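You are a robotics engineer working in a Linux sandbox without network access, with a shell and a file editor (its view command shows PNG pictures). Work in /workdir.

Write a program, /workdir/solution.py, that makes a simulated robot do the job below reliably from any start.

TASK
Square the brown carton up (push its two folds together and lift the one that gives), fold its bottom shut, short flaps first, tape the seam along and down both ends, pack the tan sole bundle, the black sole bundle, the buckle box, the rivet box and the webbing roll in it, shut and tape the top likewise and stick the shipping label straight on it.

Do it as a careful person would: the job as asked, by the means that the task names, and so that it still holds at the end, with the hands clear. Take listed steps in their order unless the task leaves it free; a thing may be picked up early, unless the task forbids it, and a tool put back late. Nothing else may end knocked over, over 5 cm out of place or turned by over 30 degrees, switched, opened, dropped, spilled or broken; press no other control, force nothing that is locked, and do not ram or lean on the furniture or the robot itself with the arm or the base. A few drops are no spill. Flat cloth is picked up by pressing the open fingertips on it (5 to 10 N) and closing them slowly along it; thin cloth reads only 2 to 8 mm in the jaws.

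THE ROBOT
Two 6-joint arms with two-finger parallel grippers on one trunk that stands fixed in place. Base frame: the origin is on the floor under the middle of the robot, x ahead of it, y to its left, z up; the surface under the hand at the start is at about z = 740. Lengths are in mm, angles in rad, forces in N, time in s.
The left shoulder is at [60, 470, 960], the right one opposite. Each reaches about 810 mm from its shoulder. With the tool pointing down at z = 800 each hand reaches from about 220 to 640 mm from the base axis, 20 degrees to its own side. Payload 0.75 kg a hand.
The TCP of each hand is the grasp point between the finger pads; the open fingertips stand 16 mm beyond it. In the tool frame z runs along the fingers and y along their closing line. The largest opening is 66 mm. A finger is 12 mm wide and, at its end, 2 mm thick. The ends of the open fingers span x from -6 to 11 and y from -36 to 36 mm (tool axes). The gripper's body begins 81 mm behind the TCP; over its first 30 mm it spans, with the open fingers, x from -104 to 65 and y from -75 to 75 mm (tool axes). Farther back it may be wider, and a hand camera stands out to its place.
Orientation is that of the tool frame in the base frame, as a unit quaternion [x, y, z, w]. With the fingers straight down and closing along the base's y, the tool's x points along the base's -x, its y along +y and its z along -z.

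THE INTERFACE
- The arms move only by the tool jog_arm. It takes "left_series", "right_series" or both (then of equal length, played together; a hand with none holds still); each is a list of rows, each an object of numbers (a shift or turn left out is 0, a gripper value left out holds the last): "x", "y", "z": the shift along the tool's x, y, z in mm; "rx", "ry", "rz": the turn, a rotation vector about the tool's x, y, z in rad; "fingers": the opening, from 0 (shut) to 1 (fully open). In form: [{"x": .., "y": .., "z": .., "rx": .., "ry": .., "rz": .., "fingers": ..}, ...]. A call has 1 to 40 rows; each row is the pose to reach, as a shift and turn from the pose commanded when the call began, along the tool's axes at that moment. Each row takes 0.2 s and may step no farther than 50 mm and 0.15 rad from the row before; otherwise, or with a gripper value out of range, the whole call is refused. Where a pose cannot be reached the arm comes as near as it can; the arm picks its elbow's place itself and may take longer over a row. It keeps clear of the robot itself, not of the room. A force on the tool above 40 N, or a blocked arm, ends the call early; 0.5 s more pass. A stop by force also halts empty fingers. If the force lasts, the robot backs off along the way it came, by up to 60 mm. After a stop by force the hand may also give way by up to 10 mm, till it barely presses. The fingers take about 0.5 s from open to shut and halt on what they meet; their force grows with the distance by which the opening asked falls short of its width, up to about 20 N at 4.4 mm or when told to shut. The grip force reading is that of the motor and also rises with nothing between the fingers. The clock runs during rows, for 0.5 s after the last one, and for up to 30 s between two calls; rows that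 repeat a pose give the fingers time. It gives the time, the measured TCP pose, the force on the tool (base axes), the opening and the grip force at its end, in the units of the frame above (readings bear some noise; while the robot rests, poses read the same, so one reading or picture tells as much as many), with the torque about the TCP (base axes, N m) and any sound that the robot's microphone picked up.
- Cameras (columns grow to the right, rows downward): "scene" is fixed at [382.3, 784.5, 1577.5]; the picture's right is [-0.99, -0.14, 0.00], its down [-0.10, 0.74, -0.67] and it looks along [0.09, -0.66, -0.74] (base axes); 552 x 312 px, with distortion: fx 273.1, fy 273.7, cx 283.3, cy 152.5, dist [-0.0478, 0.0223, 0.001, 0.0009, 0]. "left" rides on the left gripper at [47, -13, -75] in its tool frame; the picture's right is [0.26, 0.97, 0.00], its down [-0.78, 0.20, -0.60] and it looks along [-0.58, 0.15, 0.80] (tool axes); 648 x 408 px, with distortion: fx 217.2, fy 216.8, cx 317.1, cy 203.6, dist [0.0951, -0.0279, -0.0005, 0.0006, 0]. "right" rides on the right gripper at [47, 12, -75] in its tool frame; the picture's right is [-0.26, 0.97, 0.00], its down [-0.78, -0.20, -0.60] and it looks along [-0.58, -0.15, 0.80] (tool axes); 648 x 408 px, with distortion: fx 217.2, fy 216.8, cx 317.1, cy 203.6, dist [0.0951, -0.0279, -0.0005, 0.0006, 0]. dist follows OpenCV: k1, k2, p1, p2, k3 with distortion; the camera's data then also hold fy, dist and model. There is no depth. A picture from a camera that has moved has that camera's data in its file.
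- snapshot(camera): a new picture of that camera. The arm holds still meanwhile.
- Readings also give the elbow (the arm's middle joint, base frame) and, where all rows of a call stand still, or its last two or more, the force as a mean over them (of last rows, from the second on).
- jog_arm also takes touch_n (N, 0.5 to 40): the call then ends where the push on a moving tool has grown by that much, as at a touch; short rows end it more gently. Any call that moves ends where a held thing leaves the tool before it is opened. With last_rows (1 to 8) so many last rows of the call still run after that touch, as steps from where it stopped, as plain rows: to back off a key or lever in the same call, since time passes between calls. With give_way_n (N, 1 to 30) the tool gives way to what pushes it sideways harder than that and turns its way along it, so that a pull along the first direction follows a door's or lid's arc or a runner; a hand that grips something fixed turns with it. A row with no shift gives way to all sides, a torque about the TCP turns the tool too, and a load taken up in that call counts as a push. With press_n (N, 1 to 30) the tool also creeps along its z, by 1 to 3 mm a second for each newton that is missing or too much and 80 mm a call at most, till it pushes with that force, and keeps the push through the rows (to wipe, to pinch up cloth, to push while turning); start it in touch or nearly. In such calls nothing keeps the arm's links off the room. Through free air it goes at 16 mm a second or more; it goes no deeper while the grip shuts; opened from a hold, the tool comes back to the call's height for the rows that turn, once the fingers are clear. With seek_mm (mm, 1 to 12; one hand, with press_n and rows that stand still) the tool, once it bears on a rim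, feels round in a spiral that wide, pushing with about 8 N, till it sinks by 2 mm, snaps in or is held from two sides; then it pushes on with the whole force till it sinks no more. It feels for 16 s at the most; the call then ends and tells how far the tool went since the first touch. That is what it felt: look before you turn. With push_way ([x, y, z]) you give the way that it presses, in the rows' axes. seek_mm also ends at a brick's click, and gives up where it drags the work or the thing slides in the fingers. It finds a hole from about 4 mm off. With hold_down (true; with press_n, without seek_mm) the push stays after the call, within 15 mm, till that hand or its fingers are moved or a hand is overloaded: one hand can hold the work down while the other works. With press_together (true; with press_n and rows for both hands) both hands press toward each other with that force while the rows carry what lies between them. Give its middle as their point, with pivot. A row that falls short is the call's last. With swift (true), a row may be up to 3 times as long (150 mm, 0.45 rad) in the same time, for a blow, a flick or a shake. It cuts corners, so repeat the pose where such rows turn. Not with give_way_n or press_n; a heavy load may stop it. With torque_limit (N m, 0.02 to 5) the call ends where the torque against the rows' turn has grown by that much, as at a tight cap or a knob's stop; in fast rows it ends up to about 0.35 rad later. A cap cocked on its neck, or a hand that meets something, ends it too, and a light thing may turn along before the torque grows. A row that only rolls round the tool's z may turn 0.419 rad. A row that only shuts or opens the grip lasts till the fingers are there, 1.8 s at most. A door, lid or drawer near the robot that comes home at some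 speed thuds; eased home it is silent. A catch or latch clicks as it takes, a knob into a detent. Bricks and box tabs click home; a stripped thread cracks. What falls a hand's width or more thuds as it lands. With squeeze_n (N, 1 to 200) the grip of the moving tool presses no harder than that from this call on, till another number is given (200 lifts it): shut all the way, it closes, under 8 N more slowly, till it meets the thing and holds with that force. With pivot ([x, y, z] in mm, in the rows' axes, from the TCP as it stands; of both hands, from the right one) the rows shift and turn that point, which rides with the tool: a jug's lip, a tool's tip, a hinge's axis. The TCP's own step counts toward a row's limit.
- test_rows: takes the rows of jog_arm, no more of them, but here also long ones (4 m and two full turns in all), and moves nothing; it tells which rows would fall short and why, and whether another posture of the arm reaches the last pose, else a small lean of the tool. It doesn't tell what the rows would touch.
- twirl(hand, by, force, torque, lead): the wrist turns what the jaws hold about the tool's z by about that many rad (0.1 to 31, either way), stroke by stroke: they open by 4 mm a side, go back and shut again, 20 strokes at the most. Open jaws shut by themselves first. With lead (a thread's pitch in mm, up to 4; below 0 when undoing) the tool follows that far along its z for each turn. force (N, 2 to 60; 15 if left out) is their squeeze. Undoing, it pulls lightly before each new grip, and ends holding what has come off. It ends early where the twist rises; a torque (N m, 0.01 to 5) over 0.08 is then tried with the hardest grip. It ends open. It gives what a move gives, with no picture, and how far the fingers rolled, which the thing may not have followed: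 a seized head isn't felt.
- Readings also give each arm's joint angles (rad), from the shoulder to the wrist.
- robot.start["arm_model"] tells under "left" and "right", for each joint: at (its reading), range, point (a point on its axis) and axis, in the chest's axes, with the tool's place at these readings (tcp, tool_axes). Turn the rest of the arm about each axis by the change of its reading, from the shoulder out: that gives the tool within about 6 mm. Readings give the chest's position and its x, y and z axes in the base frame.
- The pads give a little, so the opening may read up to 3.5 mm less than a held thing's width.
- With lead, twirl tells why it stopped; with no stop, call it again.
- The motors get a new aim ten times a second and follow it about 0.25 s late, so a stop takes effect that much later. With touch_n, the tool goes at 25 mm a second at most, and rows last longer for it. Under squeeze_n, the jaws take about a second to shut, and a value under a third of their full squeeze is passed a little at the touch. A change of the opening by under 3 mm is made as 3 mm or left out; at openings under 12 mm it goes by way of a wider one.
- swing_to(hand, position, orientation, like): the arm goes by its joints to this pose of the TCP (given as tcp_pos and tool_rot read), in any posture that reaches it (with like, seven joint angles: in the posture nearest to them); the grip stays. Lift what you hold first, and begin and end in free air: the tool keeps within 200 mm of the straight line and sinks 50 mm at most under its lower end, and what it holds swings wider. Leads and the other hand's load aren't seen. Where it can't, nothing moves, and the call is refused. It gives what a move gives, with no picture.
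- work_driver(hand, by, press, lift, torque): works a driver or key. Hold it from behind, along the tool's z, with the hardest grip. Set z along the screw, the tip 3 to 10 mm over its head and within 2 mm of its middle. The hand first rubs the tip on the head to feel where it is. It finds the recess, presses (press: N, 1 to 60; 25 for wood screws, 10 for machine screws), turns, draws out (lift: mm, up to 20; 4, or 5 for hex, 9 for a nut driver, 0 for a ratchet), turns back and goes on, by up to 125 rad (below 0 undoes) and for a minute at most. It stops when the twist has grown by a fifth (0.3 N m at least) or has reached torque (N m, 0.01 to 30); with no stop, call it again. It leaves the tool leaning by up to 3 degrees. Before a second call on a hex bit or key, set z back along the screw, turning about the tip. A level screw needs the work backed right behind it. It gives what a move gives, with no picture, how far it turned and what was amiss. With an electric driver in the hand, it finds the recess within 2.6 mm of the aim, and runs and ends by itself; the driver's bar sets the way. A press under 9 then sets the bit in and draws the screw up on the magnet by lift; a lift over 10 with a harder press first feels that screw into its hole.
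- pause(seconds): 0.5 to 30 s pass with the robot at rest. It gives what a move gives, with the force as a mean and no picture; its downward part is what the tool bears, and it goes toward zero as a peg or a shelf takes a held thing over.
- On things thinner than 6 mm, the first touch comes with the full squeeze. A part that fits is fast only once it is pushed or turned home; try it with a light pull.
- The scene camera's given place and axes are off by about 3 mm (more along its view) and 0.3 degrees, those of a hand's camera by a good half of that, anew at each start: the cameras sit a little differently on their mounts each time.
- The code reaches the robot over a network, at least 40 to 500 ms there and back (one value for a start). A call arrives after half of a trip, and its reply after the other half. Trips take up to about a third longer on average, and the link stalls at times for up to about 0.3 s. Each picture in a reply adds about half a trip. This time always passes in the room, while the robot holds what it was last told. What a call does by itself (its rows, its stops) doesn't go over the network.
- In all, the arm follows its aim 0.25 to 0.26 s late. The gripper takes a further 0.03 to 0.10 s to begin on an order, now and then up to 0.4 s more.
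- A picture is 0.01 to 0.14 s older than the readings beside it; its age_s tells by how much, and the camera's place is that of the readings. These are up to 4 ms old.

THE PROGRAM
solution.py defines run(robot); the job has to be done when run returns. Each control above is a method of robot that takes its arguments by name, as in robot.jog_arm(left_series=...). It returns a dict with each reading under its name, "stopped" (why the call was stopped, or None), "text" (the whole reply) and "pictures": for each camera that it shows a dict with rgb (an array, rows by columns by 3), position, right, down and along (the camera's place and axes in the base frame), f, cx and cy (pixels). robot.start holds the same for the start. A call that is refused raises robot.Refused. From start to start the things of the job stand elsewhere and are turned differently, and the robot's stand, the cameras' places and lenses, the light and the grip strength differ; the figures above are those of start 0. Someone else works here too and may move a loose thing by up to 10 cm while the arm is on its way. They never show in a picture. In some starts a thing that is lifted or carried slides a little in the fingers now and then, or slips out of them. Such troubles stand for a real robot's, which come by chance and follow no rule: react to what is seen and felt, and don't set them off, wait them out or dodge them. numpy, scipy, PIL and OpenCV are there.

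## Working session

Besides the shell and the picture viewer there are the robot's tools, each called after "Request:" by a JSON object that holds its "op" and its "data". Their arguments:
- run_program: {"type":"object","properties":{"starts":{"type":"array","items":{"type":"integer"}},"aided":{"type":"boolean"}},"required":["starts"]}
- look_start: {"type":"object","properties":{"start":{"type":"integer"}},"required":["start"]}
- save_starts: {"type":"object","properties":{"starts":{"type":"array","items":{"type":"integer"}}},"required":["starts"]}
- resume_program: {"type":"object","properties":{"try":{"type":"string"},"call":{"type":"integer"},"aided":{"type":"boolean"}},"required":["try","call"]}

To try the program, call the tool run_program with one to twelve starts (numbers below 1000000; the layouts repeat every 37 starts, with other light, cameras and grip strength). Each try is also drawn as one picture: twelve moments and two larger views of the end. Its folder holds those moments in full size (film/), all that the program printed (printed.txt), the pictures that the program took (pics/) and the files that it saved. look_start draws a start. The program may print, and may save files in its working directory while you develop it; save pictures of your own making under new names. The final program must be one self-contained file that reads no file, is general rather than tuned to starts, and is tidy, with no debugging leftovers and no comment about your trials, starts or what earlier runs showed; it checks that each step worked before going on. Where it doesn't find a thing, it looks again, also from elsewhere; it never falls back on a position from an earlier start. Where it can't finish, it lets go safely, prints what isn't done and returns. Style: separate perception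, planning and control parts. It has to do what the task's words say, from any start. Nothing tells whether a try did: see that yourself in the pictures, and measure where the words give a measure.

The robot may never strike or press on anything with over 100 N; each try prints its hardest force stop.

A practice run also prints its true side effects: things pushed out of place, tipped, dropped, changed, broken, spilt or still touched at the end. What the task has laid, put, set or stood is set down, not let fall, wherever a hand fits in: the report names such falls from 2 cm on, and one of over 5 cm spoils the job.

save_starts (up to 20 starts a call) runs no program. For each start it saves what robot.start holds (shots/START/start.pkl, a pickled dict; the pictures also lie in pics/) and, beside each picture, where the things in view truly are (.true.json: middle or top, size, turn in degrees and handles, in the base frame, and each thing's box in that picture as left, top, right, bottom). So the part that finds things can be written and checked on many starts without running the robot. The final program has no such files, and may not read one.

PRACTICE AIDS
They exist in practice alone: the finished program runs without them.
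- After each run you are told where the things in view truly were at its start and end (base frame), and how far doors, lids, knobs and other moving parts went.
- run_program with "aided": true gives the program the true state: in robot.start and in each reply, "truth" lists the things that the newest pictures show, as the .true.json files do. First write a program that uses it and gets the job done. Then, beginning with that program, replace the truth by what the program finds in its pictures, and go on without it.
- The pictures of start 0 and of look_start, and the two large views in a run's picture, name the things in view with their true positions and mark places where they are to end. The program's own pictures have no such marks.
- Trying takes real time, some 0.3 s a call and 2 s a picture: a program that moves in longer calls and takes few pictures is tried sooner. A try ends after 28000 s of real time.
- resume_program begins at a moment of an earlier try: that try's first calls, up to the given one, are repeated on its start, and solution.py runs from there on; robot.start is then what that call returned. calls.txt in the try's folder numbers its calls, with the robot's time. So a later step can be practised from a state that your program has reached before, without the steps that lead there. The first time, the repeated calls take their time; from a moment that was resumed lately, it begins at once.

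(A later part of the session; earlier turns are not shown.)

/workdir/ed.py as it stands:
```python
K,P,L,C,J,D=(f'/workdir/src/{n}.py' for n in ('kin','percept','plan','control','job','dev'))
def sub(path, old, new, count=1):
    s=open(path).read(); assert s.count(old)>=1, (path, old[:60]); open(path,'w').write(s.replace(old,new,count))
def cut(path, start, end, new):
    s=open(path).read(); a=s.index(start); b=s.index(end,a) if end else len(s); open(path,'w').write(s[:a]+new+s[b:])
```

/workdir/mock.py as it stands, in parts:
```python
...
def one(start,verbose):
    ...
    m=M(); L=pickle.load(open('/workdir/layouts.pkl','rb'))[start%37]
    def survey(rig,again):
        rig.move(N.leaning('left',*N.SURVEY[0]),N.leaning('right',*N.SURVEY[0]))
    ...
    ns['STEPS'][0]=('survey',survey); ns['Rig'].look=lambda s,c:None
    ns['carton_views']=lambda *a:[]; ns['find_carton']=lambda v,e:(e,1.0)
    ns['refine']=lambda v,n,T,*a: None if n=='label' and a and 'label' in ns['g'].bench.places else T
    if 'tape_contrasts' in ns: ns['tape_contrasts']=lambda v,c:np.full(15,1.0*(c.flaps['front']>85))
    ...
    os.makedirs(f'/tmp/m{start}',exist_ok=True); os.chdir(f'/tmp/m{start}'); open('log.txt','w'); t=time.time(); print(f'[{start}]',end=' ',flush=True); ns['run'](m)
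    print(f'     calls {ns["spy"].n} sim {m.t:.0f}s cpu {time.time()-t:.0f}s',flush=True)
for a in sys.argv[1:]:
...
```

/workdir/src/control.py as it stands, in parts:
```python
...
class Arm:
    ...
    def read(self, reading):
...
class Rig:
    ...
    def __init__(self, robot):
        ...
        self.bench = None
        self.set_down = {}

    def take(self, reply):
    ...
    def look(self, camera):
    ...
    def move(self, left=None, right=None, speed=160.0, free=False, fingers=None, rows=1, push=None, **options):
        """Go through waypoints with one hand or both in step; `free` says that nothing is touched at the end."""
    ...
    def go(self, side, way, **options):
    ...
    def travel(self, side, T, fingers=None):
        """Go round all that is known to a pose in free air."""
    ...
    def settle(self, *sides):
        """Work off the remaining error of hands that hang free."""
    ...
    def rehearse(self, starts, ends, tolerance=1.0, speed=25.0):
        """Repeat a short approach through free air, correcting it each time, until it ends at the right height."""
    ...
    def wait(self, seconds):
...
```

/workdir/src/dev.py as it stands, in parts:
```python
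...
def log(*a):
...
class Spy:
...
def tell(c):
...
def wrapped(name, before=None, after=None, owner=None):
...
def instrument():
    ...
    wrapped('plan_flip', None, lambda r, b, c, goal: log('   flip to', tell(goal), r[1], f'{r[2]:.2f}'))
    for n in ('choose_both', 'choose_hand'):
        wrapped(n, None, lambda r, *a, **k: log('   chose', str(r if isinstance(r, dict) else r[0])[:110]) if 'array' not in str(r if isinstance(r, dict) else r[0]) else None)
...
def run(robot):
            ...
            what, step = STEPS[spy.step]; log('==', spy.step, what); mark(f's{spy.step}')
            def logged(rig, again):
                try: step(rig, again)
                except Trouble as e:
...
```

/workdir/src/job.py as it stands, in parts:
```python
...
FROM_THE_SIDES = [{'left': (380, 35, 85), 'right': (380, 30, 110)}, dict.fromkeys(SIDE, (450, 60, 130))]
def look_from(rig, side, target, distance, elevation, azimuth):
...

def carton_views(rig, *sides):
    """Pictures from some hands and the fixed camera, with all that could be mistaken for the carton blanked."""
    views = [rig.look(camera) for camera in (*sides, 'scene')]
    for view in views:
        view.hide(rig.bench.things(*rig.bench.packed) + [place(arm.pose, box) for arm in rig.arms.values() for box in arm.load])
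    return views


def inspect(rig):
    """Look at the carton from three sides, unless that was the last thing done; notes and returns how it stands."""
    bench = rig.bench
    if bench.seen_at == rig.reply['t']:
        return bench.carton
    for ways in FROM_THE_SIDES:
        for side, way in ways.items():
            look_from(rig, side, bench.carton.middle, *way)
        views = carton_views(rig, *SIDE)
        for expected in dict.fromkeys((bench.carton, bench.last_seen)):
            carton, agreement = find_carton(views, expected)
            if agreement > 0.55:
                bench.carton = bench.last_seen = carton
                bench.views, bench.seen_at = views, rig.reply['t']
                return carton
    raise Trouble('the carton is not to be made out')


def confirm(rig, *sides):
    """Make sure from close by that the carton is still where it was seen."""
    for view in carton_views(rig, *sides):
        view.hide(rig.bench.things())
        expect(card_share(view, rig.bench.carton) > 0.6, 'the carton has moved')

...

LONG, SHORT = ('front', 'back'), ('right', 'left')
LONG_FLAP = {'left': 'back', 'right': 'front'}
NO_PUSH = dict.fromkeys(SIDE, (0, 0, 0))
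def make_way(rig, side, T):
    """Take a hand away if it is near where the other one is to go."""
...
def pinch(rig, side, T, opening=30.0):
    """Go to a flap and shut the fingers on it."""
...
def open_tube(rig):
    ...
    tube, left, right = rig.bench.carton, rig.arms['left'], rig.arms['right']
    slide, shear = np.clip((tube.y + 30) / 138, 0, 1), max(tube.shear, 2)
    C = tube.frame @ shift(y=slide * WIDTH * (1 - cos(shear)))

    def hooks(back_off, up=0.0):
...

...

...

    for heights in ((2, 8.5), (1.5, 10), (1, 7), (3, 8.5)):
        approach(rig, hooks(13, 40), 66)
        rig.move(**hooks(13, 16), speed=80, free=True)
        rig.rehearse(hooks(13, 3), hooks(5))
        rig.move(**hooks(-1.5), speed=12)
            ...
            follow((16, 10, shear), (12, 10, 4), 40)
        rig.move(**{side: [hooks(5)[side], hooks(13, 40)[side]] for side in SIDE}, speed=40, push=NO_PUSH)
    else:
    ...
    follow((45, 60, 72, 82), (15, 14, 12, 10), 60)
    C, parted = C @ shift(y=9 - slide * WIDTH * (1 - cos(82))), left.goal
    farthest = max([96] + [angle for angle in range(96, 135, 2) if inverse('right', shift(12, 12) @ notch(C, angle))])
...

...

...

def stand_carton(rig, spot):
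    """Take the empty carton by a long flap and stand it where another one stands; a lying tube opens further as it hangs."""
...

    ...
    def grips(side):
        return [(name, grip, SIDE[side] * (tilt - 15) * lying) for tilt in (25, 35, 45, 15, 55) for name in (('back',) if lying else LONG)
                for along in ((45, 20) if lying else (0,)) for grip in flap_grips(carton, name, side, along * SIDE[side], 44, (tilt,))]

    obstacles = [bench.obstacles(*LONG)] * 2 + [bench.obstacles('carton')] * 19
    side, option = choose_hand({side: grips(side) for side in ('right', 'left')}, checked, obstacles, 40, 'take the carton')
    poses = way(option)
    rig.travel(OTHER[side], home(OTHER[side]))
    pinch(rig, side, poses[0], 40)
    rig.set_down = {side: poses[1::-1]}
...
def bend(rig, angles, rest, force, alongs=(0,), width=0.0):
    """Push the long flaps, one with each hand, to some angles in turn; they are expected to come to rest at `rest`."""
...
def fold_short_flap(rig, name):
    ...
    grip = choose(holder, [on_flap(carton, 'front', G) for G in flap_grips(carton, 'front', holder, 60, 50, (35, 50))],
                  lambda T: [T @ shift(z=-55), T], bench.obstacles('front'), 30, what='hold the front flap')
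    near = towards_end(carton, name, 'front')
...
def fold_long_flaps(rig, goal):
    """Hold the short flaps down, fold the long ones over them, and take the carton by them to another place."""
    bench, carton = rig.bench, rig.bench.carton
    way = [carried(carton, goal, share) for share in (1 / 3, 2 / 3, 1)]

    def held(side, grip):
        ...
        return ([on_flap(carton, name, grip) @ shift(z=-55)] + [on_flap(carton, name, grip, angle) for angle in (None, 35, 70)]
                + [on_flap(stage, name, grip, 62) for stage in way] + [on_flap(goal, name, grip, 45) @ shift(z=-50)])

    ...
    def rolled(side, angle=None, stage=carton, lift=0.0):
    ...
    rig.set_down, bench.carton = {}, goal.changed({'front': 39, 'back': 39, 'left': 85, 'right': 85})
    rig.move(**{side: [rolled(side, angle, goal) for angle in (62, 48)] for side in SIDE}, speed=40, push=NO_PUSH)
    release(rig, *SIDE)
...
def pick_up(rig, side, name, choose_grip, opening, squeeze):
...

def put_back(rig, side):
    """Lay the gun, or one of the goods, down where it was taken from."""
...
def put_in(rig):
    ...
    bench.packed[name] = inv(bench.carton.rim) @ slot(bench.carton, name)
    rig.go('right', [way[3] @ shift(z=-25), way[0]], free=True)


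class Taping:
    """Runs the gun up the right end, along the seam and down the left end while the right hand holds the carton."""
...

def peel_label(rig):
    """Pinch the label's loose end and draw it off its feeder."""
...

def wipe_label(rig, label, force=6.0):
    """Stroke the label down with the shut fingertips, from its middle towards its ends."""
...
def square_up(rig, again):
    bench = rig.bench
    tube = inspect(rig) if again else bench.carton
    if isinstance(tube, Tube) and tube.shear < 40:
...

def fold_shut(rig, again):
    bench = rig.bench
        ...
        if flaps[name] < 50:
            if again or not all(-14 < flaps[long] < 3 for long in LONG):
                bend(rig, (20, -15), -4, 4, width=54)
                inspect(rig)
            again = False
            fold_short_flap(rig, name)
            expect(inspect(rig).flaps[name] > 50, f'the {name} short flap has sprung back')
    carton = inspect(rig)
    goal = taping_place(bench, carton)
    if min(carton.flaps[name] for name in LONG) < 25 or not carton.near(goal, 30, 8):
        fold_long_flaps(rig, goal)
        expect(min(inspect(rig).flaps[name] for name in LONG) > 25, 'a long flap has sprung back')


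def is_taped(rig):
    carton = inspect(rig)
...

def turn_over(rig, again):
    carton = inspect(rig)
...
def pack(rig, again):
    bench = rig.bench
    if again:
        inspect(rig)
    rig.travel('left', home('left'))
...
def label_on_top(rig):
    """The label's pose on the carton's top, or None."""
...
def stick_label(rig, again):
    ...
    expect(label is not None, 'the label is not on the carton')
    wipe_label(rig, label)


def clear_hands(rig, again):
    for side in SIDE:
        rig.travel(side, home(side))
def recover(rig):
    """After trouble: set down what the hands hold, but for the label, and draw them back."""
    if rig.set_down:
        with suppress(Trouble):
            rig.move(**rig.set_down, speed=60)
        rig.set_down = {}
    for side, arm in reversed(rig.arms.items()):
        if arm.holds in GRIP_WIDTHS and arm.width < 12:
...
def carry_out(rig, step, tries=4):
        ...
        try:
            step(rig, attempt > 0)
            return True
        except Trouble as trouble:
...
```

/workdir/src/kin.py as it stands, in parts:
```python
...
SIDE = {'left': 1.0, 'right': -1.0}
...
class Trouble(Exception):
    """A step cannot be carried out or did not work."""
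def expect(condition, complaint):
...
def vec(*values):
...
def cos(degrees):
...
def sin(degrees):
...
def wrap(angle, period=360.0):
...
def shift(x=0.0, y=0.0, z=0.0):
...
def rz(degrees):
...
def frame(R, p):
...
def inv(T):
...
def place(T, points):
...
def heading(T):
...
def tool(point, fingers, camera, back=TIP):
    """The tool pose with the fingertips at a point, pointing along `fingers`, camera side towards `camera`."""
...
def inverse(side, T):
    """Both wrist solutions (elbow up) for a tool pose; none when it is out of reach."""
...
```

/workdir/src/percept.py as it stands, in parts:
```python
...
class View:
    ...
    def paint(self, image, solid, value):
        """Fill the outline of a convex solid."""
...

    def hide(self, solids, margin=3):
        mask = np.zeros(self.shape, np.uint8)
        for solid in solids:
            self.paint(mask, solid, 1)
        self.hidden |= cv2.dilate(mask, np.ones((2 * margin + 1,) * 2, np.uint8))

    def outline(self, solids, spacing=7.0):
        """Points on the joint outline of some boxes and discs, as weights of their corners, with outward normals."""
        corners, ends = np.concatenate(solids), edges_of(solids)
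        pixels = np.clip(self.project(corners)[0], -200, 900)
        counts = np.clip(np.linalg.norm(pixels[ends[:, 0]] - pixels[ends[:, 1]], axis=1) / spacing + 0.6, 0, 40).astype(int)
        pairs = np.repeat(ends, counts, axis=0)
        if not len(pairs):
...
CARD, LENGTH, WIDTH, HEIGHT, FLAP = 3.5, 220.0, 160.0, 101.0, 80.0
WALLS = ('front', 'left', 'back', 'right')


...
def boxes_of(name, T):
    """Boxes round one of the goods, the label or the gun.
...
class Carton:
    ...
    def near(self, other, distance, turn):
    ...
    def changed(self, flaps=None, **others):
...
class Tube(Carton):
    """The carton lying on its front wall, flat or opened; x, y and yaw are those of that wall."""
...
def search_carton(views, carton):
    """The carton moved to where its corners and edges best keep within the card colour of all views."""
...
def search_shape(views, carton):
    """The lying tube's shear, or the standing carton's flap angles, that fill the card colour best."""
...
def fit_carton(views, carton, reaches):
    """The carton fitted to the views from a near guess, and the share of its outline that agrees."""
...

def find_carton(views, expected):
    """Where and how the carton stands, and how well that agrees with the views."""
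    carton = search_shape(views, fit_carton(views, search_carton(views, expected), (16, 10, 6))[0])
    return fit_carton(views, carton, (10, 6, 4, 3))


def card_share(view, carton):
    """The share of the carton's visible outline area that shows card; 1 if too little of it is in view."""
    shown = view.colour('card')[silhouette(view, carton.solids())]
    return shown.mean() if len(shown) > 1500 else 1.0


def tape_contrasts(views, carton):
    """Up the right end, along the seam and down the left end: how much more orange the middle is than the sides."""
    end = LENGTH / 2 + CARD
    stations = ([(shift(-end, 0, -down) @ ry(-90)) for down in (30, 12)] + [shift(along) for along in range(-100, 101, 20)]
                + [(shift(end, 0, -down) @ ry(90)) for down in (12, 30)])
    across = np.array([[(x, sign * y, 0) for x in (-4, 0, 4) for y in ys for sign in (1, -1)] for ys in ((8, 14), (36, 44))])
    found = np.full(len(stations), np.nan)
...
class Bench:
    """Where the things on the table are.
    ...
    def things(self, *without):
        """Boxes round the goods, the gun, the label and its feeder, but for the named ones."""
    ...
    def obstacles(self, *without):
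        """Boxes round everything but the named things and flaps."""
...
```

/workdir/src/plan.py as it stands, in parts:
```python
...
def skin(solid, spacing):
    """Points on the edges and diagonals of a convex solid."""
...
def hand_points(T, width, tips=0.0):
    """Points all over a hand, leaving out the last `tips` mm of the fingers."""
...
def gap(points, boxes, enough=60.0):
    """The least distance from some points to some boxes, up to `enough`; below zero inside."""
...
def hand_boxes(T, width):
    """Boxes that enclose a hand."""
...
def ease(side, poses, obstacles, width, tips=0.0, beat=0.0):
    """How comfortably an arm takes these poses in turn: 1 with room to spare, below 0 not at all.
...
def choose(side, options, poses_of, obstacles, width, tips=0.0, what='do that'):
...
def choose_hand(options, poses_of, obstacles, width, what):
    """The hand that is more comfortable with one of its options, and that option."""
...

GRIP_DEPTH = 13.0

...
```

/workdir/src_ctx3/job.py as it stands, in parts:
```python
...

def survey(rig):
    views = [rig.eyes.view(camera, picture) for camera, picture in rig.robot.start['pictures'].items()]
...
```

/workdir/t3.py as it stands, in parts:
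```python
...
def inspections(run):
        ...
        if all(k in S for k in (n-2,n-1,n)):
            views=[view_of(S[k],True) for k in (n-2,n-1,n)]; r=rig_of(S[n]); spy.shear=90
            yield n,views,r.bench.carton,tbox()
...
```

```bash
cd /workdir && python3 - <<'E'
from ed import *
import re
# --- perception
cut(P,"def find_carton(views, expected):","def card_share",'''def find_carton(views, expected):
    """Where and how the carton stands, and how well that agrees with the views."""
    def guesses():
        yield expected
        for angle in (None,) if isinstance(expected, Tube) else (None, 50.0, 0.0):
            found = search_carton(views, expected if angle is None else expected.changed(dict.fromkeys(LONG, angle)))
            yield from (found.changed(yaw=found.yaw + turn) for turn in (0, 7, -7))

    best = (expected, 0.0)
    for guess in guesses():
        shaped = search_shape(views, fit_carton(views, guess, (16, 10, 6))[0])
        best = max(best, fit_carton(views, shaped, (10, 6, 4, 3)), key=lambda found: found[1])
        if best[1] > 0.73:
            break
    return best


''')
sub(P,"WALLS = ('front', 'left', 'back', 'right')\n","WALLS, LONG, SHORT = ('front', 'left', 'back', 'right'), ('front', 'back'), ('right', 'left')\n")
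sub(J,"LONG, SHORT = ('front', 'back'), ('right', 'left')\n","")
sub(P,'''    def hide(self, solids, margin=3):
        mask = np.zeros(self.shape, np.uint8)
        for solid in solids:
            self.paint(mask, solid, 1)
        self.hidden |= cv2.dilate(mask, np.ones((2 * margin + 1,) * 2, np.uint8))
''','''    def hide(self, solids, margin=3):
        mask = np.zeros(self.shape, np.uint8)
        for solid in solids:
            self.paint(mask, solid, 1)
        self.hidden = self.hidden | cv2.dilate(mask, np.ones((2 * margin + 1,) * 2, np.uint8))

    def without(self, solids):
        """The same view with some more solids blanked."""
        view = copy(self)
        view.hide(solids)
        return view
''')
cut(J,"def carton_views(rig","# =====",'''def carton_views(rig, *sides):
    """Pictures from some hands and the fixed camera, with what the hands hold blanked."""
    held = [place(arm.pose, box) for arm in rig.arms.values() for box in arm.load]
    return [rig.look(camera).without(held) for camera in (*sides, 'scene')]


def inspect(rig):
    """Look at the carton from three sides, unless that was the last thing done; notes and returns how it stands."""
    bench = rig.bench
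    if bench.seen_at == rig.reply['t']:
        return bench.carton
    for ways in FROM_THE_SIDES:
        for side, way in ways.items():
            look_from(rig, side, bench.carton.middle, *way)
        views = carton_views(rig, *SIDE)
        for expected in dict.fromkeys((bench.carton, bench.last_seen)):
            carton, agreement = find_carton([view.without(bench.things(*bench.packed)) for view in views], expected)
            if agreement > 0.58:
                bench.carton = bench.last_seen = carton
                bench.views, bench.seen_at = views, rig.reply['t']
                return carton
    raise Trouble('the carton is not to be made out')


def confirm(rig, *sides):
    """Make sure from close by that the carton is still where it was seen."""
    for view in carton_views(rig, *sides):
        expect(card_share(view.without(rig.bench.things()), rig.bench.carton) > 0.6, 'the carton has moved')


''')
# --- open_tube
sub(J,"np.clip((tube.y + 30) / 138, 0, 1)","np.clip((tube.y + 170) / 138, 0.5, 1)")
cut(J,"    C, parted = C @ shift","def stand_carton",'''    C = C @ shift(y=9 - slide * WIDTH * (1 - cos(82)))
    farthest = max([96] + [angle for angle in range(96, 135, 2) if inverse('right', shift(12, 12) @ notch(C, angle))])

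    def lean_on(angle, down, across, **other_hand):
        pushes = {'right': place(rz(tube.yaw), (0, across, -down)), **dict.fromkeys(other_hand, (0, 0, 0))}
        rig.move(right=notch(C, min(angle, farthest)), **other_hand, speed=50, rows=3, push=pushes)

    lean_on(88, 20, 7)
    lean_on(96, 20, 6, left=shift(*place(rz(tube.yaw), (0, 12, 4))) @ left.goal @ shift(z=-25))
    rig.bench.carton = Tube(*C[:2, 3], tube.yaw, 96)
    rig.travel('left', home('left'))
    rig.bench.carton = rig.bench.carton.changed(shear=56)
    for stage in ((106, 16, 4), (118, 12, 3), (134, 11, 2)):
        lean_on(*stage)
    rig.wait(5)
    for stage in ((115, 8, 1), (95, 6, 1), (75, 4, 1), (60, 2, 0), (48, 0, 0)):
        lean_on(*stage)
    rig.go('right', [shift(y=-10, z=up) @ right.goal for up in (15, 90)], free=True)


''')
sub(J,"obstacles = [bench.obstacles(*LONG)] * 2 + [bench.obstacles('carton')] * 19","obstacles = [bench.obstacles()] * 2 + [bench.obstacles('carton')] * 19")
sub(J,"lambda T: [T @ shift(z=-55), T], bench.obstacles('front'), 30","lambda T: [T @ shift(z=-55), T], bench.obstacles(), 30")
# --- carry a little further
sub(J,'''    way = [carried(carton, goal, share) for share in (1 / 3, 2 / 3, 1)]
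''','''    beyond = goal.changed(yaw=goal.yaw + 0.1 * wrap(goal.yaw - carton.yaw))
    way = [carried(carton, beyond, share) for share in (1 / 3, 2 / 3, 1)]
''')
sub(J,"[on_flap(goal, name, grip, 45) @ shift(z=-50)]","[on_flap(beyond, name, grip, 45) @ shift(z=-50)]")
sub(J,"[rolled(side, angle, goal) for angle in (62, 48)]","[rolled(side, angle, beyond) for angle in (62, 48)]")
# --- taping
cut(J,"class Taping:","def peel_label",'''def hold_down(rig, T, force=17.0):
    """Lean on the carton's top with the right fingertips, so that it does not slide."""
    rig.set_down = {'right': [shift(z=8) @ T, shift(z=60) @ T]}
    rig.go('right', shift(z=12) @ T, speed=40)
    rig.go('right', T, speed=30)
    rig.go('right', T, push={'right': (0, 0, -force)})


def lift_off(rig, *way):
    """Take the right hand off the carton and on by a shift in the rim's frame."""
    T, rig.set_down = rig.arms['right'].goal, {}
    rig.go('right', shift(z=8) @ T, speed=40, push=NO_PUSH)
    rig.go('right', shift(*rig.bench.carton.rim[:3, :3] @ way) @ T)


def steady(rig, T):
    """Bring the shut right hand in from the side and hold the carton down with it."""
    rig.travel('right', shift(*rig.bench.carton.rim[:3, :3] @ (0, -30, 50)) @ T, 0)
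    hold_down(rig, T)


class Taping:
    """Runs the gun up the right end, along the seam and down the left end while the right hand holds the carton.

    The tape rips audibly as it comes off the roll and snaps as it is cut."""

    WALL, TOP = LENGTH / 2 + CARD + ROLLER, ROLLER + 2.5

    def __init__(self, rig):
        self.rig, self.bench, self.rim = rig, rig.bench, rig.bench.carton.rim

    def at(self, along, height, lean):
        return self.rim @ gun_at(along, height, lean) @ inv(self.rig.arms['left'].held)

    def lag(self):
        """How far the roller is from where it was sent, in the rim's frame."""
        arm = self.rig.arms['left']
        return ((arm.pose - arm.goal) @ arm.held)[:3, 3] @ self.rim[:3, :3]

    def roll(self, stations, speed, forward=0.0, up=0.0):
        """Take the roller through (along, height, lean) with a push; returns what was heard."""
        self.rig.go('left', [self.at(*station) for station in stations], speed=speed,
                    push={'left': self.rim[:3, :3] @ (forward, 0, up)})
        return self.rig.reply['text']

    def press_on_end(self, along, height, lean, forward, up=0.0):
        """Set the roller on an end wall and go on until tape comes off; returns how far along that was."""
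        self.roll([(along, height, lean)], 20)
        for along in along + np.sign(forward) * vec(0, 4, 8):
            if 'rip' in self.roll([(along, height, lean)], 20, forward, up):
                break
        return along

    def shut_flaps(self):
        ahead = choose('right', [self.rim @ shift(along, 0, 5) @ rz(42) @ tool((0, 0, 0), (sin(tilt), 0, -cos(tilt)), (1, 0, 0))
                                 for tilt in (42, 52) for along in (70, 50)],
                       lambda T: [shift(z=70) @ T, T], self.bench.obstacles('carton'), 66, what='hold the flaps down')
        self.rig.travel('right', shift(z=70) @ ahead, 66)
        self.rig.settle('right')
        confirm(self.rig, 'right')
        hold_down(self.rig, ahead)
        self.bench.carton = self.bench.carton.changed(dict.fromkeys(WALLS, 90.0))

    def up(self):
        self.rig.travel('left', self.at(-150, -43, 0))
        self.rig.go('left', self.at(-138, -43, 0), speed=40, free=True)
        self.rig.settle('left')
        check_hold(self.rig, 'left')
        wall = self.press_on_end(-self.WALL, -43, 0, 9)
        self.roll([(wall, -20, 0)], 30, 9, 2)
        self.roll([(wall, 2, 0)], 30, 6, 2)
        self.roll([(-121, 12, 2), (-112, 18, 4)], 25, 2)
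        for along in (-96, -84):
            self.roll([(along, 19, 5)], 30)
            self.roll([(along, self.TOP, 5)], 25, 0, -9)
            self.roll([(-70, self.TOP, 5)], 30, 0, -10)
            if self.lag()[0] > -18:
                return
            self.roll([(-108, 24, 5)], 40)
        raise Trouble('the roller does not get over the edge')

    def along(self):
        passing = [box for along in (-75, -20, 40) for box in boxes_of('gun', self.rim @ gun_at(along, 14, 8))]
        beside = choose('right', steadying(self.bench.carton), lambda T: [T], self.bench.obstacles() + passing, 0, 20, 'hold the carton')
        lift_off(self.rig, 10, -120, 25)
        steady(self.rig, beside)
        self.roll([(0, self.TOP, 10), (90, self.TOP, 35)], 50, 0, -9)
        self.roll([(108, self.TOP, 60)], 30, 0, -8)

    def down(self):
        self.roll([(120, 11, 74)], 25, 0, -5)
        for wall in self.WALL + vec(0, 10, 20):
            self.roll([(wall + 8, 6, 77), (wall + 8, -12, 77)], 30)
            if self.lag()[2] < 12:
                break
        wall = self.press_on_end(wall, -12, 77, -10, -2)
        self.roll([(wall, -36, 77)], 15, -10, -2)
        self.roll([(wall, -36, 50)], 40, -5)
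        for lean in (42, 36, 30, 24):
            if 'snap' in self.roll([(wall + 0.4 * (44 - lean), -37, lean)], 25, -6):
                break
        self.roll([(wall + 30, -37, lean)], 40)

    def run(self):
        for stage in (self.shut_flaps, self.up, self.along, self.down):
            stage()
        lift_off(self.rig, 0, -30, 50)


''')
sub(J,"def put_back(rig, side):",'''def check_hold(rig, side):
    rig.look(side)


def put_back(rig, side):''')
sub(J,"    rig.go('right', [way[3] @ shift(z=-25), way[0]], free=True)\n","    rig.go('right', [way[3] @ shift(z=-25), way[0]], free=True)\n    rig.look('right')\n")
sub(L,"GRIP_DEPTH = 13.0",'''def steadying(carton):
    """Ways for the right hand to lean on the front flap, clear of the seam."""
    return [carton.rim @ tool((-20, -62, 3), (sin(25), sin(35), -cos(42)), (1, 0, 0)) @ rz(turn) for turn in (0, 180, 90, -90)]


GRIP_DEPTH = 13.0''')
cut(J,"def wipe_label","# =====",'''def wipe_label(rig, label, force=5.0):
    """Stroke the label down with the shut fingertips, from its middle towards its ends, while the carton is held."""
    lanes = [[(0, across), (way * 52, across)] for across in (0, 15, -15, 30, -30) for way in (1, -1)]

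    def pose(pointing, spot, off=0.0):
        return touching(pointing, place(label, (*spot, 0)), vec(0, 0, -1), off)

    beside = choose('right', steadying(rig.bench.carton), lambda T: [T], rig.bench.obstacles(), 0, 20, 'hold the carton')
    pointing = choose('left', pointings((0, 15, 30)), lambda pointing: [pose(pointing, lane[1], 12) for lane in lanes[-4:]],
                      rig.bench.obstacles() + hand_boxes(beside, 16), 0, what='wipe the label')
    make_way(rig, 'left', beside)
    steady(rig, beside)
    rig.travel('left', pose(pointing, (0, 0), 25), 0)
    rig.go('left', pose(pointing, (0, 0)), speed=30)
    rig.go('left', pose(pointing, (0, 0)), push={'left': (0, 0, -force)})
    rig.go('left', [pose(pointing, spot) for lane in lanes for spot in (*lane, lane[0])], speed=70)
    rig.go('left', pose(pointing, lanes[-1][0], 30), speed=60, push=NO_PUSH)
    lift_off(rig, 0, -30, 50)


''')
cut(J,"def is_taped","def turn_over",'''def bare_spots(rig):
    """How many places along the seam and down its ends show no tape, and how many show some."""
    carton = inspect(rig)
    contrasts = tape_contrasts(rig.bench.views, carton)
    return np.sum(contrasts < 0.2), np.sum(contrasts >= 0.2)


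def is_shut(rig):
    return min(inspect(rig).flaps[name] for name in LONG) > 75 and bare_spots(rig)[1] > 1


def tape_seam(rig):
    bench = rig.bench
    for _ in range(2):
        if not is_shut(rig):
            bench.carton = bench.carton.changed({name: min(bench.carton.flaps[name], 52) for name in LONG})
            take_to_taping(rig)
            if min(inspect(rig).flaps[name] for name in LONG) < 47:
                bend(rig, (92,), 51, 7, (35, -35))
                inspect(rig)
        elif not bare_spots(rig)[0]:
            return
        if not rig.arms['left'].holds:
            pick_up(rig, 'left', 'gun', lambda: (np.eye(4), GUN_GRIP), 46, 200)
        Taping(rig).run()
        put_back(rig, 'left')
    expect(is_shut(rig), 'the tape does not hold the seam')
    if bare_spots(rig)[0]:
        print('Not done: the tape seems to leave a part of a seam bare')


''')
sub(J,'''    carton = inspect(rig)
    goal = taping_place(bench, carton)
    if min(carton.flaps[name] for name in LONG) < 25 or not carton.near(goal, 30, 8):
        fold_long_flaps(rig, goal)
        expect(min(inspect(rig).flaps[name] for name in LONG) > 25, 'a long flap has sprung back')
''','''    take_to_taping(rig)
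''')
sub(J,"def fold_shut(rig, again):",'''def take_to_taping(rig):
    """See to it that the long flaps are folded and the carton stands where the gun can follow its seam."""
    carton = inspect(rig)
    goal = taping_place(rig.bench, carton)
    if min(carton.flaps[name] for name in LONG) < 25 or not carton.near(goal, 30, 9):
        fold_long_flaps(rig, goal)
        expect(min(inspect(rig).flaps[name] for name in LONG) > 25, 'a long flap has sprung back')


def fold_shut(rig, again):''')
s=open(J).read(); s=s.replace('(rig, again):','(rig):').replace('if again else','if rig.again else').replace('    if again:\n','    if rig.again:\n').replace('if again or','if rig.again or').replace('            again = False\n','            rig.again = False\n')
s=s.replace("            step(rig, attempt > 0)\n","            rig.again = attempt > 0\n            step(rig)\n").replace("rig.move(**rig.set_down, speed=60)","rig.move(**rig.set_down, speed=60, push=NO_PUSH if len(rig.set_down) == 1 else None)")
s=s.replace("    wipe_label(rig, label)\n","""    wipe_label(rig, label)
    label = label_on_top(rig)
    if label is None or abs(wrap(heading(label) - rig.bench.carton.yaw, 180)) > 6:
        print('Not done: the label does not seem to be straight')
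""")
open(J,'w').write(s)
sub(C,"        self.set_down = {}\n","        self.set_down, self.again = {}, False\n")
sub(D,"def logged(rig, again):\n                try: step(rig, again)","def logged(rig):\n                try: step(rig)")
E
head -20 src/kin.py; cat b.sh rb.sh mockall.sh; grep -n "NO_PUSH" src/control.py | head
```

```text
from contextlib import suppress

import cv2
import numpy as np
from scipy.spatial.transform import Rotation

# ======================================================================
# Geometry.  Poses are 4 x 4 matrices in mm; angles are degrees, except joint angles.
# ======================================================================

SIDE = {'left': 1.0, 'right': -1.0}
OTHER = {'left': 'right', 'right': 'left'}
UPPER_ARM, FOREARM, HAND, ELBOW_OFFSET, REACH = 305.8, 300.0, 199.7, 0.1965, 596.0
TIP = 16.0
JOINT_RANGE = np.array([[-3.054, 3.054], [-1.815, 1.221], [0.035, 3.106],
                        [-3.054, 3.054], [-1.832, 2.199], [-3.054, 3.054]])


class Trouble(Exception):
    """A step cannot be carried out or did not work."""
#!/bin/bash
# build dev solution: parts + dev + stdin
cd /workdir; cat > exp.py; cat src/kin.py $(ls src/percept.py src/plan.py 2>/dev/null) src/control.py $(ls src/job.py 2>/dev/null) src/dev.py exp.py > solution.py
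#!/bin/bash
cd /workdir; cat src/kin.py src/percept.py src/plan.py src/control.py src/job.py src/dev.py exp.py > solution.py
#!/bin/bash
# mockall.sh [starts...]
S="${@:-$(seq 0 36)}"
export OMP_NUM_THREADS=1 OPENBLAS_NUM_THREADS=1
echo $S | tr ' ' '\n' | xargs -P 2 -I{} sh -c 'python3 mock.py {} > /tmp/mock_{}.txt 2>&1'
for s in $S; do cat /tmp/mock_$s.txt | cut -c1-170 | tr '\n' '|' | sed 's/  */ /g' | cut -c1-420; echo; done
```

```bash
cd /workdir && python3 - <<'E'
from ed import *
sub(K,"from contextlib import suppress\n","from contextlib import suppress\nfrom copy import copy\n")
sub(J,'''    if rig.set_down:
        with suppress(Trouble):
            rig.move(**rig.set_down, speed=60, push=NO_PUSH if len(rig.set_down) == 1 else None)
        rig.set_down = {}
''','''    way_down, rig.set_down = rig.set_down, {}
    with suppress(Trouble):
        if len(way_down) < 2:
            rig.move(**{side: arm.goal for side, arm in rig.arms.items()}, push={side: (0, 0, 0) for side in SIDE if side not in way_down})
        if way_down:
            rig.move(**way_down, speed=60, push=NO_PUSH if len(way_down) == 1 else None)
''')
sub('mock.py',"    ns['carton_views']=lambda *a:[]; ns['find_carton']=lambda v,e:(e,1.0)\n","""    rng=np.random.default_rng(start); last=[None]
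    def noisy(v,e):
        if '-n' not in sys.argv or isinstance(e,N.Tube) or last[0] is not None and e.near(last[0],1,1): return e,1.0
        last[0]=e.changed(x=e.x+rng.uniform(-7,7),y=e.y+rng.uniform(-7,7),yaw=e.yaw+(rng.uniform(-4,7) if e.yaw<60 else rng.uniform(-3,4))); return last[0],1.0
    ns['carton_views']=lambda *a:[]; ns['find_carton']=noisy
    worst={}
    def watch(rig,tracks,fingers=None,*a,**k):
        if not rig.bench: return
        for h,tr in tracks.items():
            arm=rig.arms[h]; f=fingers.get(h) if isinstance(fingers,dict) else fingers
            for n,T0 in rig.bench.places.items():
                if n==watch.name: continue
                for T in tr[::2]+tr[-1:]:
                    P=np.concatenate([N.hand_points(T,arm.width if f is None else f)]+[N.place(T,N.skin(b,15.)) for b in arm.load])
                    d=N.gap(P,N.boxes_of(n,T0),10); key=(ns['spy'].tag,h[0],n[:5]); worst[key]=min(worst.get(key,9),d)
    watch.name=None
    for f in ('pick_up','put_back','peel_label'): ns['wrapped'](f,lambda rig,*a,f=f: setattr(watch,'name',a[1] if f=='pick_up' else 'gun' if f=='put_back' else 'label'),lambda *a: setattr(watch,'name',None))
    ns['wrapped']('play',watch,None,N.Rig)
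""")
sub('mock.py',"""cpu {time.time()-t:.0f}s',flush=True)""","""cpu {time.time()-t:.0f}s',*[f'{"/".join(k)}:{d:.0f}' for k,d in worst.items() if d<3],flush=True)""")
sub('mock.py',"def survey(rig,again):","def survey(rig):")
sub('mockall.sh',"python3 mock.py {}","python3 mock.py $FLAGS {}")
E
./b.sh <<'E'
AID=False
E
./mockall.sh 1 3 7 14
```

```text
[1] 37 Trouble: neither hand has room to take the carton|42 GAVE UP squaring the carton up| calls 44 sim 87s cpu 2s|

[3] 465 finished| calls 467 sim 1131s cpu 25s open_tube/l/gun:-0 open_tube/r/tan s:3|

[7] 453 finished| calls 455 sim 1115s cpu 26s shift_flat/r/tan s:1 open_tube/l/gun:-6 open_tube/r/tan s:-1|

[14] 469 finished| calls 471 sim 1154s cpu 34s open_tube/l/gun:-1 open_tube/r/tan s:0|
```

```bash
cd /workdir && sed -i 's/views=\[view_of(S\[k\],True) for k in (n-2,n-1,n)\]/views=[view_of(S[k],True) for k in (n-2,n-1,n)]/' t3.py && python3 t3.py 073_start1 073_start3 073_start7 | awk -F'search' '{print $1, $NF}' | sed 's/\[[^|]*|.*\] \([0-9.]*s\)$/\1/' | grep -v "0\.[789][0-9] \[-\?[0-4], -\?[0-4], -\?[01], -\?[01], -\?[0-4], -\?[0-9], -\?[0-4], "
```

```text
073_start3 63 0.81 0.7s
073_start3 103 0.77 0.7s
073_start3 123 0.80 0.9s
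073_start3 146 0.84 1.0s
073_start3 172 0.81 0.9s
073_start3 266 0.61 6.2s
073_start3 322 0.83 1.0s
073_start3 374 0.80 1.0s
073_start7 150 0.82 0.9s
073_start7 171 0.85 1.0s
073_start7 196 0.86 1.0s
073_start7 256 0.85 1.0s
073_start7 321 0.86 1.0s
073_start7 363 0.74 0.8s
073_start7 383 0.77 0.9s
073_start7 491 0.78 0.9s
073_start7 513 0.78 0.9s
073_start7 534 0.84 0.8s
073_start7 556 0.79 0.8s
073_start7 595 0.79 0.8s
073_start7 613 0.81 0.8s
```

```bash
cd /workdir && python3 mock.py -w 1 2>&1 | cut -c1-170 | head -50; cat > t4.py <<'E'
from vlib import *
Ls=pickle.load(open('layouts.pkl','rb'))
for k in (3,7,14,1):
    b=Bench(Ls[k]); t=b.carton
    if abs(t.yaw)>8 or t.x>470: t=opening_place(b,t)
    slide=np.clip((t.y+170)/138,.5,1)
    print(k,tell(t),[ (a,round(gap(hand_points(opening_stage(t.frame,a,(2,8.5),slide,bo)[0],66),boxes_of('gun',b.places['gun'])))) for a,bo in ((2,13),(2,5),(2,0),(10,0),(13,0),(16,0),(23,0),(30,0),(45,0),(60,0),(82,0))])
E
python3 t4.py
```

```text
[1] 37 Trouble: neither hand has room to take the carton
 option ('back', array([[  0. ,  -1. ,   0. ,   0. ],       [ -0.7,
  l0 st370 [  74.   34.  116. -145.   58.   80.] gap 6 box23 [ 350. -118.  878.] hand pt [ 13. -20.   4.]
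  l1 st417 [  71.   40.  104. -147.   52.   78.] gap -0 box20 [353.  38. 811.] hand pt [ 28. -20. -55.]
  l2 st416 [  71.   26.  105. -143.   47.   62.] gap 60 box0 [650.   0. 690.] hand pt [-16.  20. -72.]
  l3 st437 [  74.   26.   99. -125.   44.   52.] gap 60 box0 [650.   0. 690.] hand pt [-16.  20. -72.]
  l4 st460 [  75.   26.   93. -109.   44.   42.] gap 60 box0 [650.   0. 690.] hand pt [-16.  20. -72.]
  l5 st480 [ 76.  27.  86. -95.  46.  34.] gap 60 box0 [650.   0. 690.] hand pt [-16.  20. -72.]
  l6 st496 [ 76.  28.  81. -84.  48.  28.] gap 60 box0 [650.   0. 690.] hand pt [-16.  20. -72.]
  l7 st507 [ 75.  28.  78. -76.  50.  25.] gap 60 box0 [650.   0. 690.] hand pt [-16.  20. -72.]
  l8 st512 [ 74.  27.  76. -68.  50.  23.] gap 60 box0 [650.   0. 690.] hand pt [-16.  20. -72.]
  l9 st511 [ 72.  25.  76. -62.  48.  22.] gap 60 box0 [650.   0. 690.] hand pt [-16.  20. -72.]
  l10 st507 [ 69.  23.  78. -55.  45.  19.] gap 60 box0 [650.   0. 690.] hand pt [-16.  20. -72.]
  l11 st501 [ 66.  20.  80. -46.  40.  15.] gap 60 box0 [650.   0. 690.] hand pt [-16.  20. -72.]
  l12 st495 [ 62.  18.  82. -34.  35.   5.] gap 60 box0 [650.   0. 690.] hand pt [-16.  20. -72.]
  l13 st493 [ 57.  17.  82. -16.  32. -11.] gap 60 box0 [650.   0. 690.] hand pt [-16.  20. -72.]
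  l14 st498 [ 52.  18.  81.   5.  33. -31.] gap 60 box0 [650.   0. 690.] hand pt [-16.  20. -72.]
  l15 st510 [ 47.  21.  76.  22.  40. -47.] gap 60 box0 [650.   0. 690.] hand pt [-16.  20. -72.]
  l16 st531 [ 43.  27.  69.  32.  50. -57.] gap 60 box0 [650.   0. 690.] hand pt [-16.  20. -72.]
  l17 st558 [ 40.  35.  57.  38.  62. -61.] gap 60 box0 [650.   0. 690.] hand pt [-16.  20. -72.]
  l18 st546 [ 40.  36.  63.  41.  57. -66.] gap 60 box0 [650.   0. 690.] hand pt [-16.  20. -72.]
  l19 st543 [ 40.  36.  64.  41.  55. -67.] gap 60 box0 [650.   0. 690.] hand pt [-16.  20. -72.]
  l20 st533 [ 36.  30.  68.  41.  59. -68.] gap 60 box0 [650.   0. 690.] hand pt [-16.  20. -72.]
 option ('back', array([[  0. ,   1. ,   0. ,   0. ],       [  0.7,
  r0 st235 [  64.   24.  146. -160.   74.   93.] gap 6 box23 [ 350. -118.  878.] hand pt [13. 20.  4.]
  r1 st284 [  61.   28.  135. -163.   68.   92.] gap -1 box23 [ 350. -118.  878.] hand pt [ 66.   9. -72.]
  r2 st283 [  61.    7.  136. -160.   55.   78.] gap 60 box0 [650.   0. 690.] hand pt [-16.  20. -72.]
  r3 st312 [  65.    7.  129. -143.   48.   70.] gap 60 box0 [650.   0. 690.] hand pt [-16.  20. -72.]
  r4 st342 [  67.    7.  122. -127.   43.   60.] gap 60 box0 [650.   0. 690.] hand pt [-16.  20. -72.]
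  r5 st371 [  68.    8.  116. -111.   42.   51.] gap 60 box0 [650.   0. 690.] hand pt [-16.  20. -72.]
  r6 st395 [ 68.   9. 110. -98.  41.  43.] gap 60 box0 [650.   0. 690.] hand pt [-16.  20. -72.]
  r7 st415 [ 67.  10. 105. -87.  40.  37.] gap 60 box0 [650.   0. 690.] hand pt [-16.  20. -72.]
  r8 st429 [ 65.  10. 101. -77.  39.  32.] gap 60 box0 [650.   0. 690.] hand pt [-16.  20. -72.]
  r9 st438 [ 63.  10.  99. -68.  37.  27.] gap 60 box0 [650.   0. 690.] hand pt [-16.  20. -72.]
  r10 st444 [ 60.  10.  97. -58.  34.  20.] gap 60 box0 [650.   0. 690.] hand pt [-16.  20. -72.]
  r11 st448 [ 57.   9.  96. -45.  31.  10.] gap 60 box0 [650.   0. 690.] hand pt [-16.  20. -72.]
  r12 st453 [ 53.   9.  95. -28.  28.  -5.] gap 60 box0 [650.   0. 690.] hand pt [-16.  20. -72.]
  r13 st460 [ 49.  10.  92.  -6.  28. -25.] gap 60 box0 [650.   0. 690.] hand pt [-16.  20. -72.]
  r14 st473 [ 45.  13.  89.  14.  32. -44.] gap 60 box0 [650.   0. 690.] hand pt [-16.  20. -72.]
  r15 st490 [ 42.  17.  83.  28.  40. -56.] gap 60 box0 [650.   0. 690.] hand pt [-16.  20. -72.]
  r16 st514 [ 39.  23.  75.  36.  50. -63.] gap 60 box0 [650.   0. 690.] hand pt [-16.  20. -72.]
  r17 st542 [ 37.  31.  64.  40.  61. -65.] gap 60 box0 [650.   0. 690.] hand pt [-16.  20. -72.]
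  r18 st529 [ 37.  32.  70.  43.  56. -70.] gap 60 box0 [650.   0. 690.] hand pt [-16.  20. -72.]
  r19 st526 [ 37.  32.  71.  43.  55. -72.] gap 60 box0 [650.   0. 690.] hand pt [-16.  20. -72.]
  r20 st518 [ 34.  26.  74.  43.  59. -72.] gap 60 box0 [650.   0. 690.] hand pt [-16.  20. -72.]
42 GAVE UP squaring the carton up
     calls 44 sim 87s cpu 3s
3 T 455,54 h0.0 sh2  [(2, -2), (2, 3), (2, 7), (10, 9), (13, 0), (16, 19), (23, 17), (30, 16), (45, 15), (60, 24), (82, 37)]
7 T 413,150 h-2.0 sh2  [(2, 15), (2, 18), (2, 20), (10, 21), (13, 18), (16, 21), (23, 22), (30, 26), (45, 29), (60, 32), (82, 49)]
14 T 443,199 h-1.0 sh2  [(2, 16), (2, 17), (2, 19), (10, 20), (13, 17), (16, 21), (23, 21), (30, 19), (45, 22), (60, 28), (82, 45)]
1 T 440,100 h0.0 sh2  [(2, 8), (2, 10), (2, 14), (10, 15), (13, 10), (16, 19), (23, 17), (30, 16), (45, 19), (60, 28), (82, 44)]
```

```bash
cd /workdir && python3 - <<'E'
from ed import *
sub(J,"for along in ((45, 20) if lying else (0,))","for along in ((45, 15, -15, -45) if lying else (0,))")
sub(J,"for tilt in (25, 35, 45, 15, 55) for name","for tilt in (25, 35, 15, 45, 55) for name")
sub(J,"side, option = choose_hand({side: grips(side) for side in ('right', 'left')}, checked, obstacles, 40, 'take the carton')","side, option = choose_hand({side: grips(side) for side in ('right', 'left')}, checked, obstacles, 54, 'take the carton')")
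sub(J,"    pinch(rig, side, poses[0], 40)","    pinch(rig, side, poses[0], 54 if lying else 40)")
sub(J,"hooks(13, 40), 66)\n        rig.move(**hooks(13, 16), speed=80, free=True)\n        rig.rehearse(hooks(13, 3), hooks(5))","hooks(11, 40), 66)\n        rig.move(**hooks(11, 16), speed=80, free=True)\n        rig.rehearse(hooks(11, 3), hooks(5))")
sub(J,"[hooks(5)[side], hooks(13, 40)[side]]","[hooks(5)[side], hooks(11, 40)[side]]")
sub(D,"""    for n in ('choose_both', 'choose_hand'):""","""    wrapped('choose_hand', None, lambda r, o, poses, obst, w, what: log('   grip', r[0], r[1][1][:3, 2].round(2), r[1][1][:3, 3].round(), r[1][1][:3, 0].round(1), f'ease {ease(r[0], poses(r[1]), obst, w):.2f}'))
    for n in ('choose_both',):""")
E
./rb.sh; (FLAGS=-n ./mockall.sh > v/mock.txt; cat v/mock.txt | sed 's/ calls.*cpu//; s/open_tube/ot/g; s/shift_flat/sf/g' | cut -c1-200;  for s in $(seq 0 36); do echo $s $(grep -h " grip .*ease" /tmp/m$s/log.txt | head -1 | cut -c18-); done | awk '$NF<0.5')
```

```text
[0] 147 Trouble: the left hand finds no clear way to [ 257. -155. 1059.]|157 GAVE UP taping the bottom| 10s|

[1] 432 finished| 24s|

[2] 81 Trouble: the left hand has no room to fold its long flap|86 GAVE UP folding the bottom shut| 4s ot/r/tan s:-0|

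[3] 101 Trouble: the left hand has no room to fold its long flap|106 GAVE UP folding the bottom shut| 5s ot/l/gun:-0|

[4] 100 Trouble: the left hand has no room to fold its long flap|105 GAVE UP folding the bottom shut| 5s sf/r/tan s:2|

[5] 466 finished| 27s ot/r/tan s:-0|

[6] 349 Trouble: the left hand has no room to fold its long flap|354 GAVE UP shutting the top| 20s ot/l/gun:2 ot/r/tan s:-0|

[7] 455 finished| 29s sf/r/tan s:1 ot/l/gun:-4 ot/r/tan s:-1|

[8] 452 finished| 26s|

[9] 455 finished| 28s sf/l/gun:-2 sf/r/tan s:1 ot/l/gun:-0 ot/r/tan s:-1|

[10] 100 Trouble: the left hand has no room to fold its long flap|105 GAVE UP folding the bottom shut| 5s sf/r/tan s:1 ot/l/gun:-0 ot/r/tan s:0|

[11] 148 Trouble: the left hand finds no clear way to [ 263. -165. 1059.]|158 GAVE UP taping the bottom| 10s ot/l/gun:-3 ot/r/tan s:2|

[12] 467 finished| 26s|

[13] 343 Trouble: the left hand has no room to fold its long flap|348 GAVE UP shutting the top| 19s ot/l/gun:-0|

[14] 244 Trouble: the hand has no room to take the black sole bundle|249 GAVE UP packing the goods| 23s ot/l/gun:-1 ot/r/tan s:2|

[15] 454 finished| 25s sf/r/tan s:1 sf/r/buckl:-1|

[16] 465 finished| 28s|

[17] 345 Trouble: the left hand has no room to fold its long flap|350 GAVE UP shutting the top| 20s sf/l/gun:1 sf/r/tan s:-1 ot/l/gun:-0 ot/r/tan s:1|

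[18] 99 Trouble: the left hand has no room to hold the short flaps down|104 GAVE UP folding the bottom shut| 5s|

[19] 147 Trouble: the left hand finds no clear way to [ 258. -158. 1059.]|157 GAVE UP taping the bottom| 10s sf/r/tan s:1 ot/l/gun:-3|

[20] 468 finished| 26s sf/r/tan s:-1 ot/l/gun:-1 ot/r/tan s:-0|

[21] 148 Trouble: the left hand finds no clear way to [ 265. -159. 1059.]|158 GAVE UP taping the bottom| 10s|

[22] 467 finished| 26s|

[23] 452 finished| 26s|

[24] 467 finished| 26s|

[25] 451 finished| 25s ot/l/gun:-0|

[26] 454 finished| 26s|

[27] 148 Trouble: the left hand finds no clear way to [ 263. -151. 1059.]|158 GAVE UP taping the bottom| 10s|

[28] 447 finished| 29s ot/r/tan s:-8|

[29] 452 finished| 25s ot/l/gun:-7 ot/r/tan s:-2|

[30] 147 Trouble: the left hand finds no clear way to [ 269. -155. 1059.]|157 GAVE UP taping the bottom| 9s ot/l/gun:-0|

[31] 343 Trouble: the left hand has no room to fold its long flap|348 GAVE UP shutting the top| 21s ot/l/gun:1 flip/l/gun:2|

[32] 127 Trouble: the left hand finds no clear way to [ 268. -158. 1059.]|137 GAVE UP taping the bottom| 8s|

[33] 452 finished| 26s|

[34] 149 Trouble: the left hand finds no clear way to [ 268. -157. 1059.]|159 GAVE UP taping the bottom| 10s sf/r/tan s:-1 ot/l/gun:-1 ot/r/tan s:-5|

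[35] 99 Trouble: the left hand has no room to fold its long flap|104 GAVE UP folding the bottom shut| 5s sf/l/gun:3 sf/r/tan s:3 ot/l/gun:1 ot/r/tan s:-5|

[36] 80 Trouble: the left hand has no room to fold its long flap|85 GAVE UP folding the bottom shut| 4s ot/r/tan s:-2|

0 grip right [ 0. -0.6 -0.8] [ 0. 24. 57.] [ 0. 0.8 -0.6] ease 0.45
1 grip left [ 0. 0.7 -0.7] [ 0. -56. 55.] [ 0. -0.7 -0.7] ease 0.30
3 grip right [ 0. -0.6 -0.8] [ 0. 24. 57.] [ 0. 0.8 -0.6] ease 0.45
4 grip right [ 0. -0.6 -0.8] [ 0. 24. 57.] [ 0. 0.8 -0.6] ease 0.45
5 grip right [ 0. -0.6 -0.8] [ 0. 24. 57.] [ 0. 0.8 -0.6] ease 0.45
6 grip right [ 0. -0.6 -0.8] [ 0. 24. 57.] [ 0. 0.8 -0.6] ease 0.45
7 grip right [ 0. -0.6 -0.8] [ 0. 24. 57.] [ 0. 0.8 -0.6] ease 0.45
8 grip right [ 0. -0.6 -0.8] [ 0. 24. 57.] [ 0. 0.8 -0.6] ease 0.45
9 grip right [ 0. -0.6 -0.8] [ 0. 24. 57.] [ 0. 0.8 -0.6] ease 0.45
10 grip right [ 0. -0.6 -0.8] [ 0. 24. 57.] [ 0. 0.8 -0.6] ease 0.45
11 grip right [ 0. -0.6 -0.8] [ 0. 24. 57.] [ 0. 0.8 -0.6] ease 0.45
12 grip right [ 0. -0.6 -0.8] [ 0. 24. 57.] [ 0. 0.8 -0.6] ease 0.45
13 grip right [ 0. -0.6 -0.8] [ 0. 24. 57.] [ 0. 0.8 -0.6] ease 0.45
14 grip left [ 0. 0.6 -0.8] [ 0. -54. 57.] [ 0. -0.8 -0.6] ease 0.45
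15 grip right [ 0. -0.6 -0.8] [ 0. 24. 57.] [ 0. 0.8 -0.6] ease 0.45
16 grip right [ 0. -0.6 -0.8] [ 0. 24. 57.] [ 0. 0.8 -0.6] ease 0.45
17 grip right [ 0. -0.6 -0.8] [ 0. 24. 57.] [ 0. 0.8 -0.6] ease 0.45
18 grip left [ 0. 0.6 -0.8] [ 0. -54. 57.] [ 0. -0.8 -0.6] ease 0.44
19 grip left [ 0. 0.6 -0.8] [ 0. -54. 57.] [ 0. -0.8 -0.6] ease 0.45
20 grip right [ 0. -0.6 -0.8] [ 0. 24. 57.] [ 0. 0.8 -0.6] ease 0.45
21 grip right [ 0. -0.6 -0.8] [ 0. 24. 57.] [ 0. 0.8 -0.6] ease 0.45
22 grip right [ 0. -0.6 -0.8] [ 0. 24. 57.] [ 0. 0.8 -0.6] ease 0.45
23 grip right [ 0. -0.6 -0.8] [ 0. 24. 57.] [ 0. 0.8 -0.6] ease 0.45
24 grip right [ 0. -0.6 -0.8] [ 0. 24. 57.] [ 0. 0.8 -0.6] ease 0.45
25 grip right [ 0. -0.6 -0.8] [ 0. 24. 57.] [ 0. 0.8 -0.6] ease 0.45
26 grip right [ 0. -0.6 -0.8] [ 0. 24. 57.] [ 0. 0.8 -0.6] ease 0.45
27 grip right [ 0. -0.6 -0.8] [ 0. 24. 57.] [ 0. 0.8 -0.6] ease 0.45
28 grip left [ 0. 0.7 -0.7] [ 0. -56. 55.] [ 0. -0.7 -0.7] ease 0.30
29 grip right [ 0. -0.6 -0.8] [ 0. 24. 57.] [ 0. 0.8 -0.6] ease 0.45
30 grip left [ 0. 0.6 -0.8] [ 0. -54. 57.] [ 0. -0.8 -0.6] ease 0.45
31 grip left [ 0. 0.6 -0.8] [ 0. -54. 57.] [ 0. -0.8 -0.6] ease 0.45
32 grip left [ 0. 0.7 -0.7] [ 0. -56. 55.] [ 0. -0.7 -0.7] ease 0.30
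33 grip right [ 0. -0.6 -0.8] [ 0. 24. 57.] [ 0. 0.8 -0.6] ease 0.45
34 grip right [ 0. -0.6 -0.8] [ 0. 24. 57.] [ 0. 0.8 -0.6] ease 0.45
35 grip left [ 0. 0.6 -0.8] [ 0. -54. 57.] [ 0. -0.8 -0.6] ease 0.45
36 grip left [ 0. 0.7 -0.7] [ 0. -56. 55.] [ 0. -0.7 -0.7] ease 0.30
```

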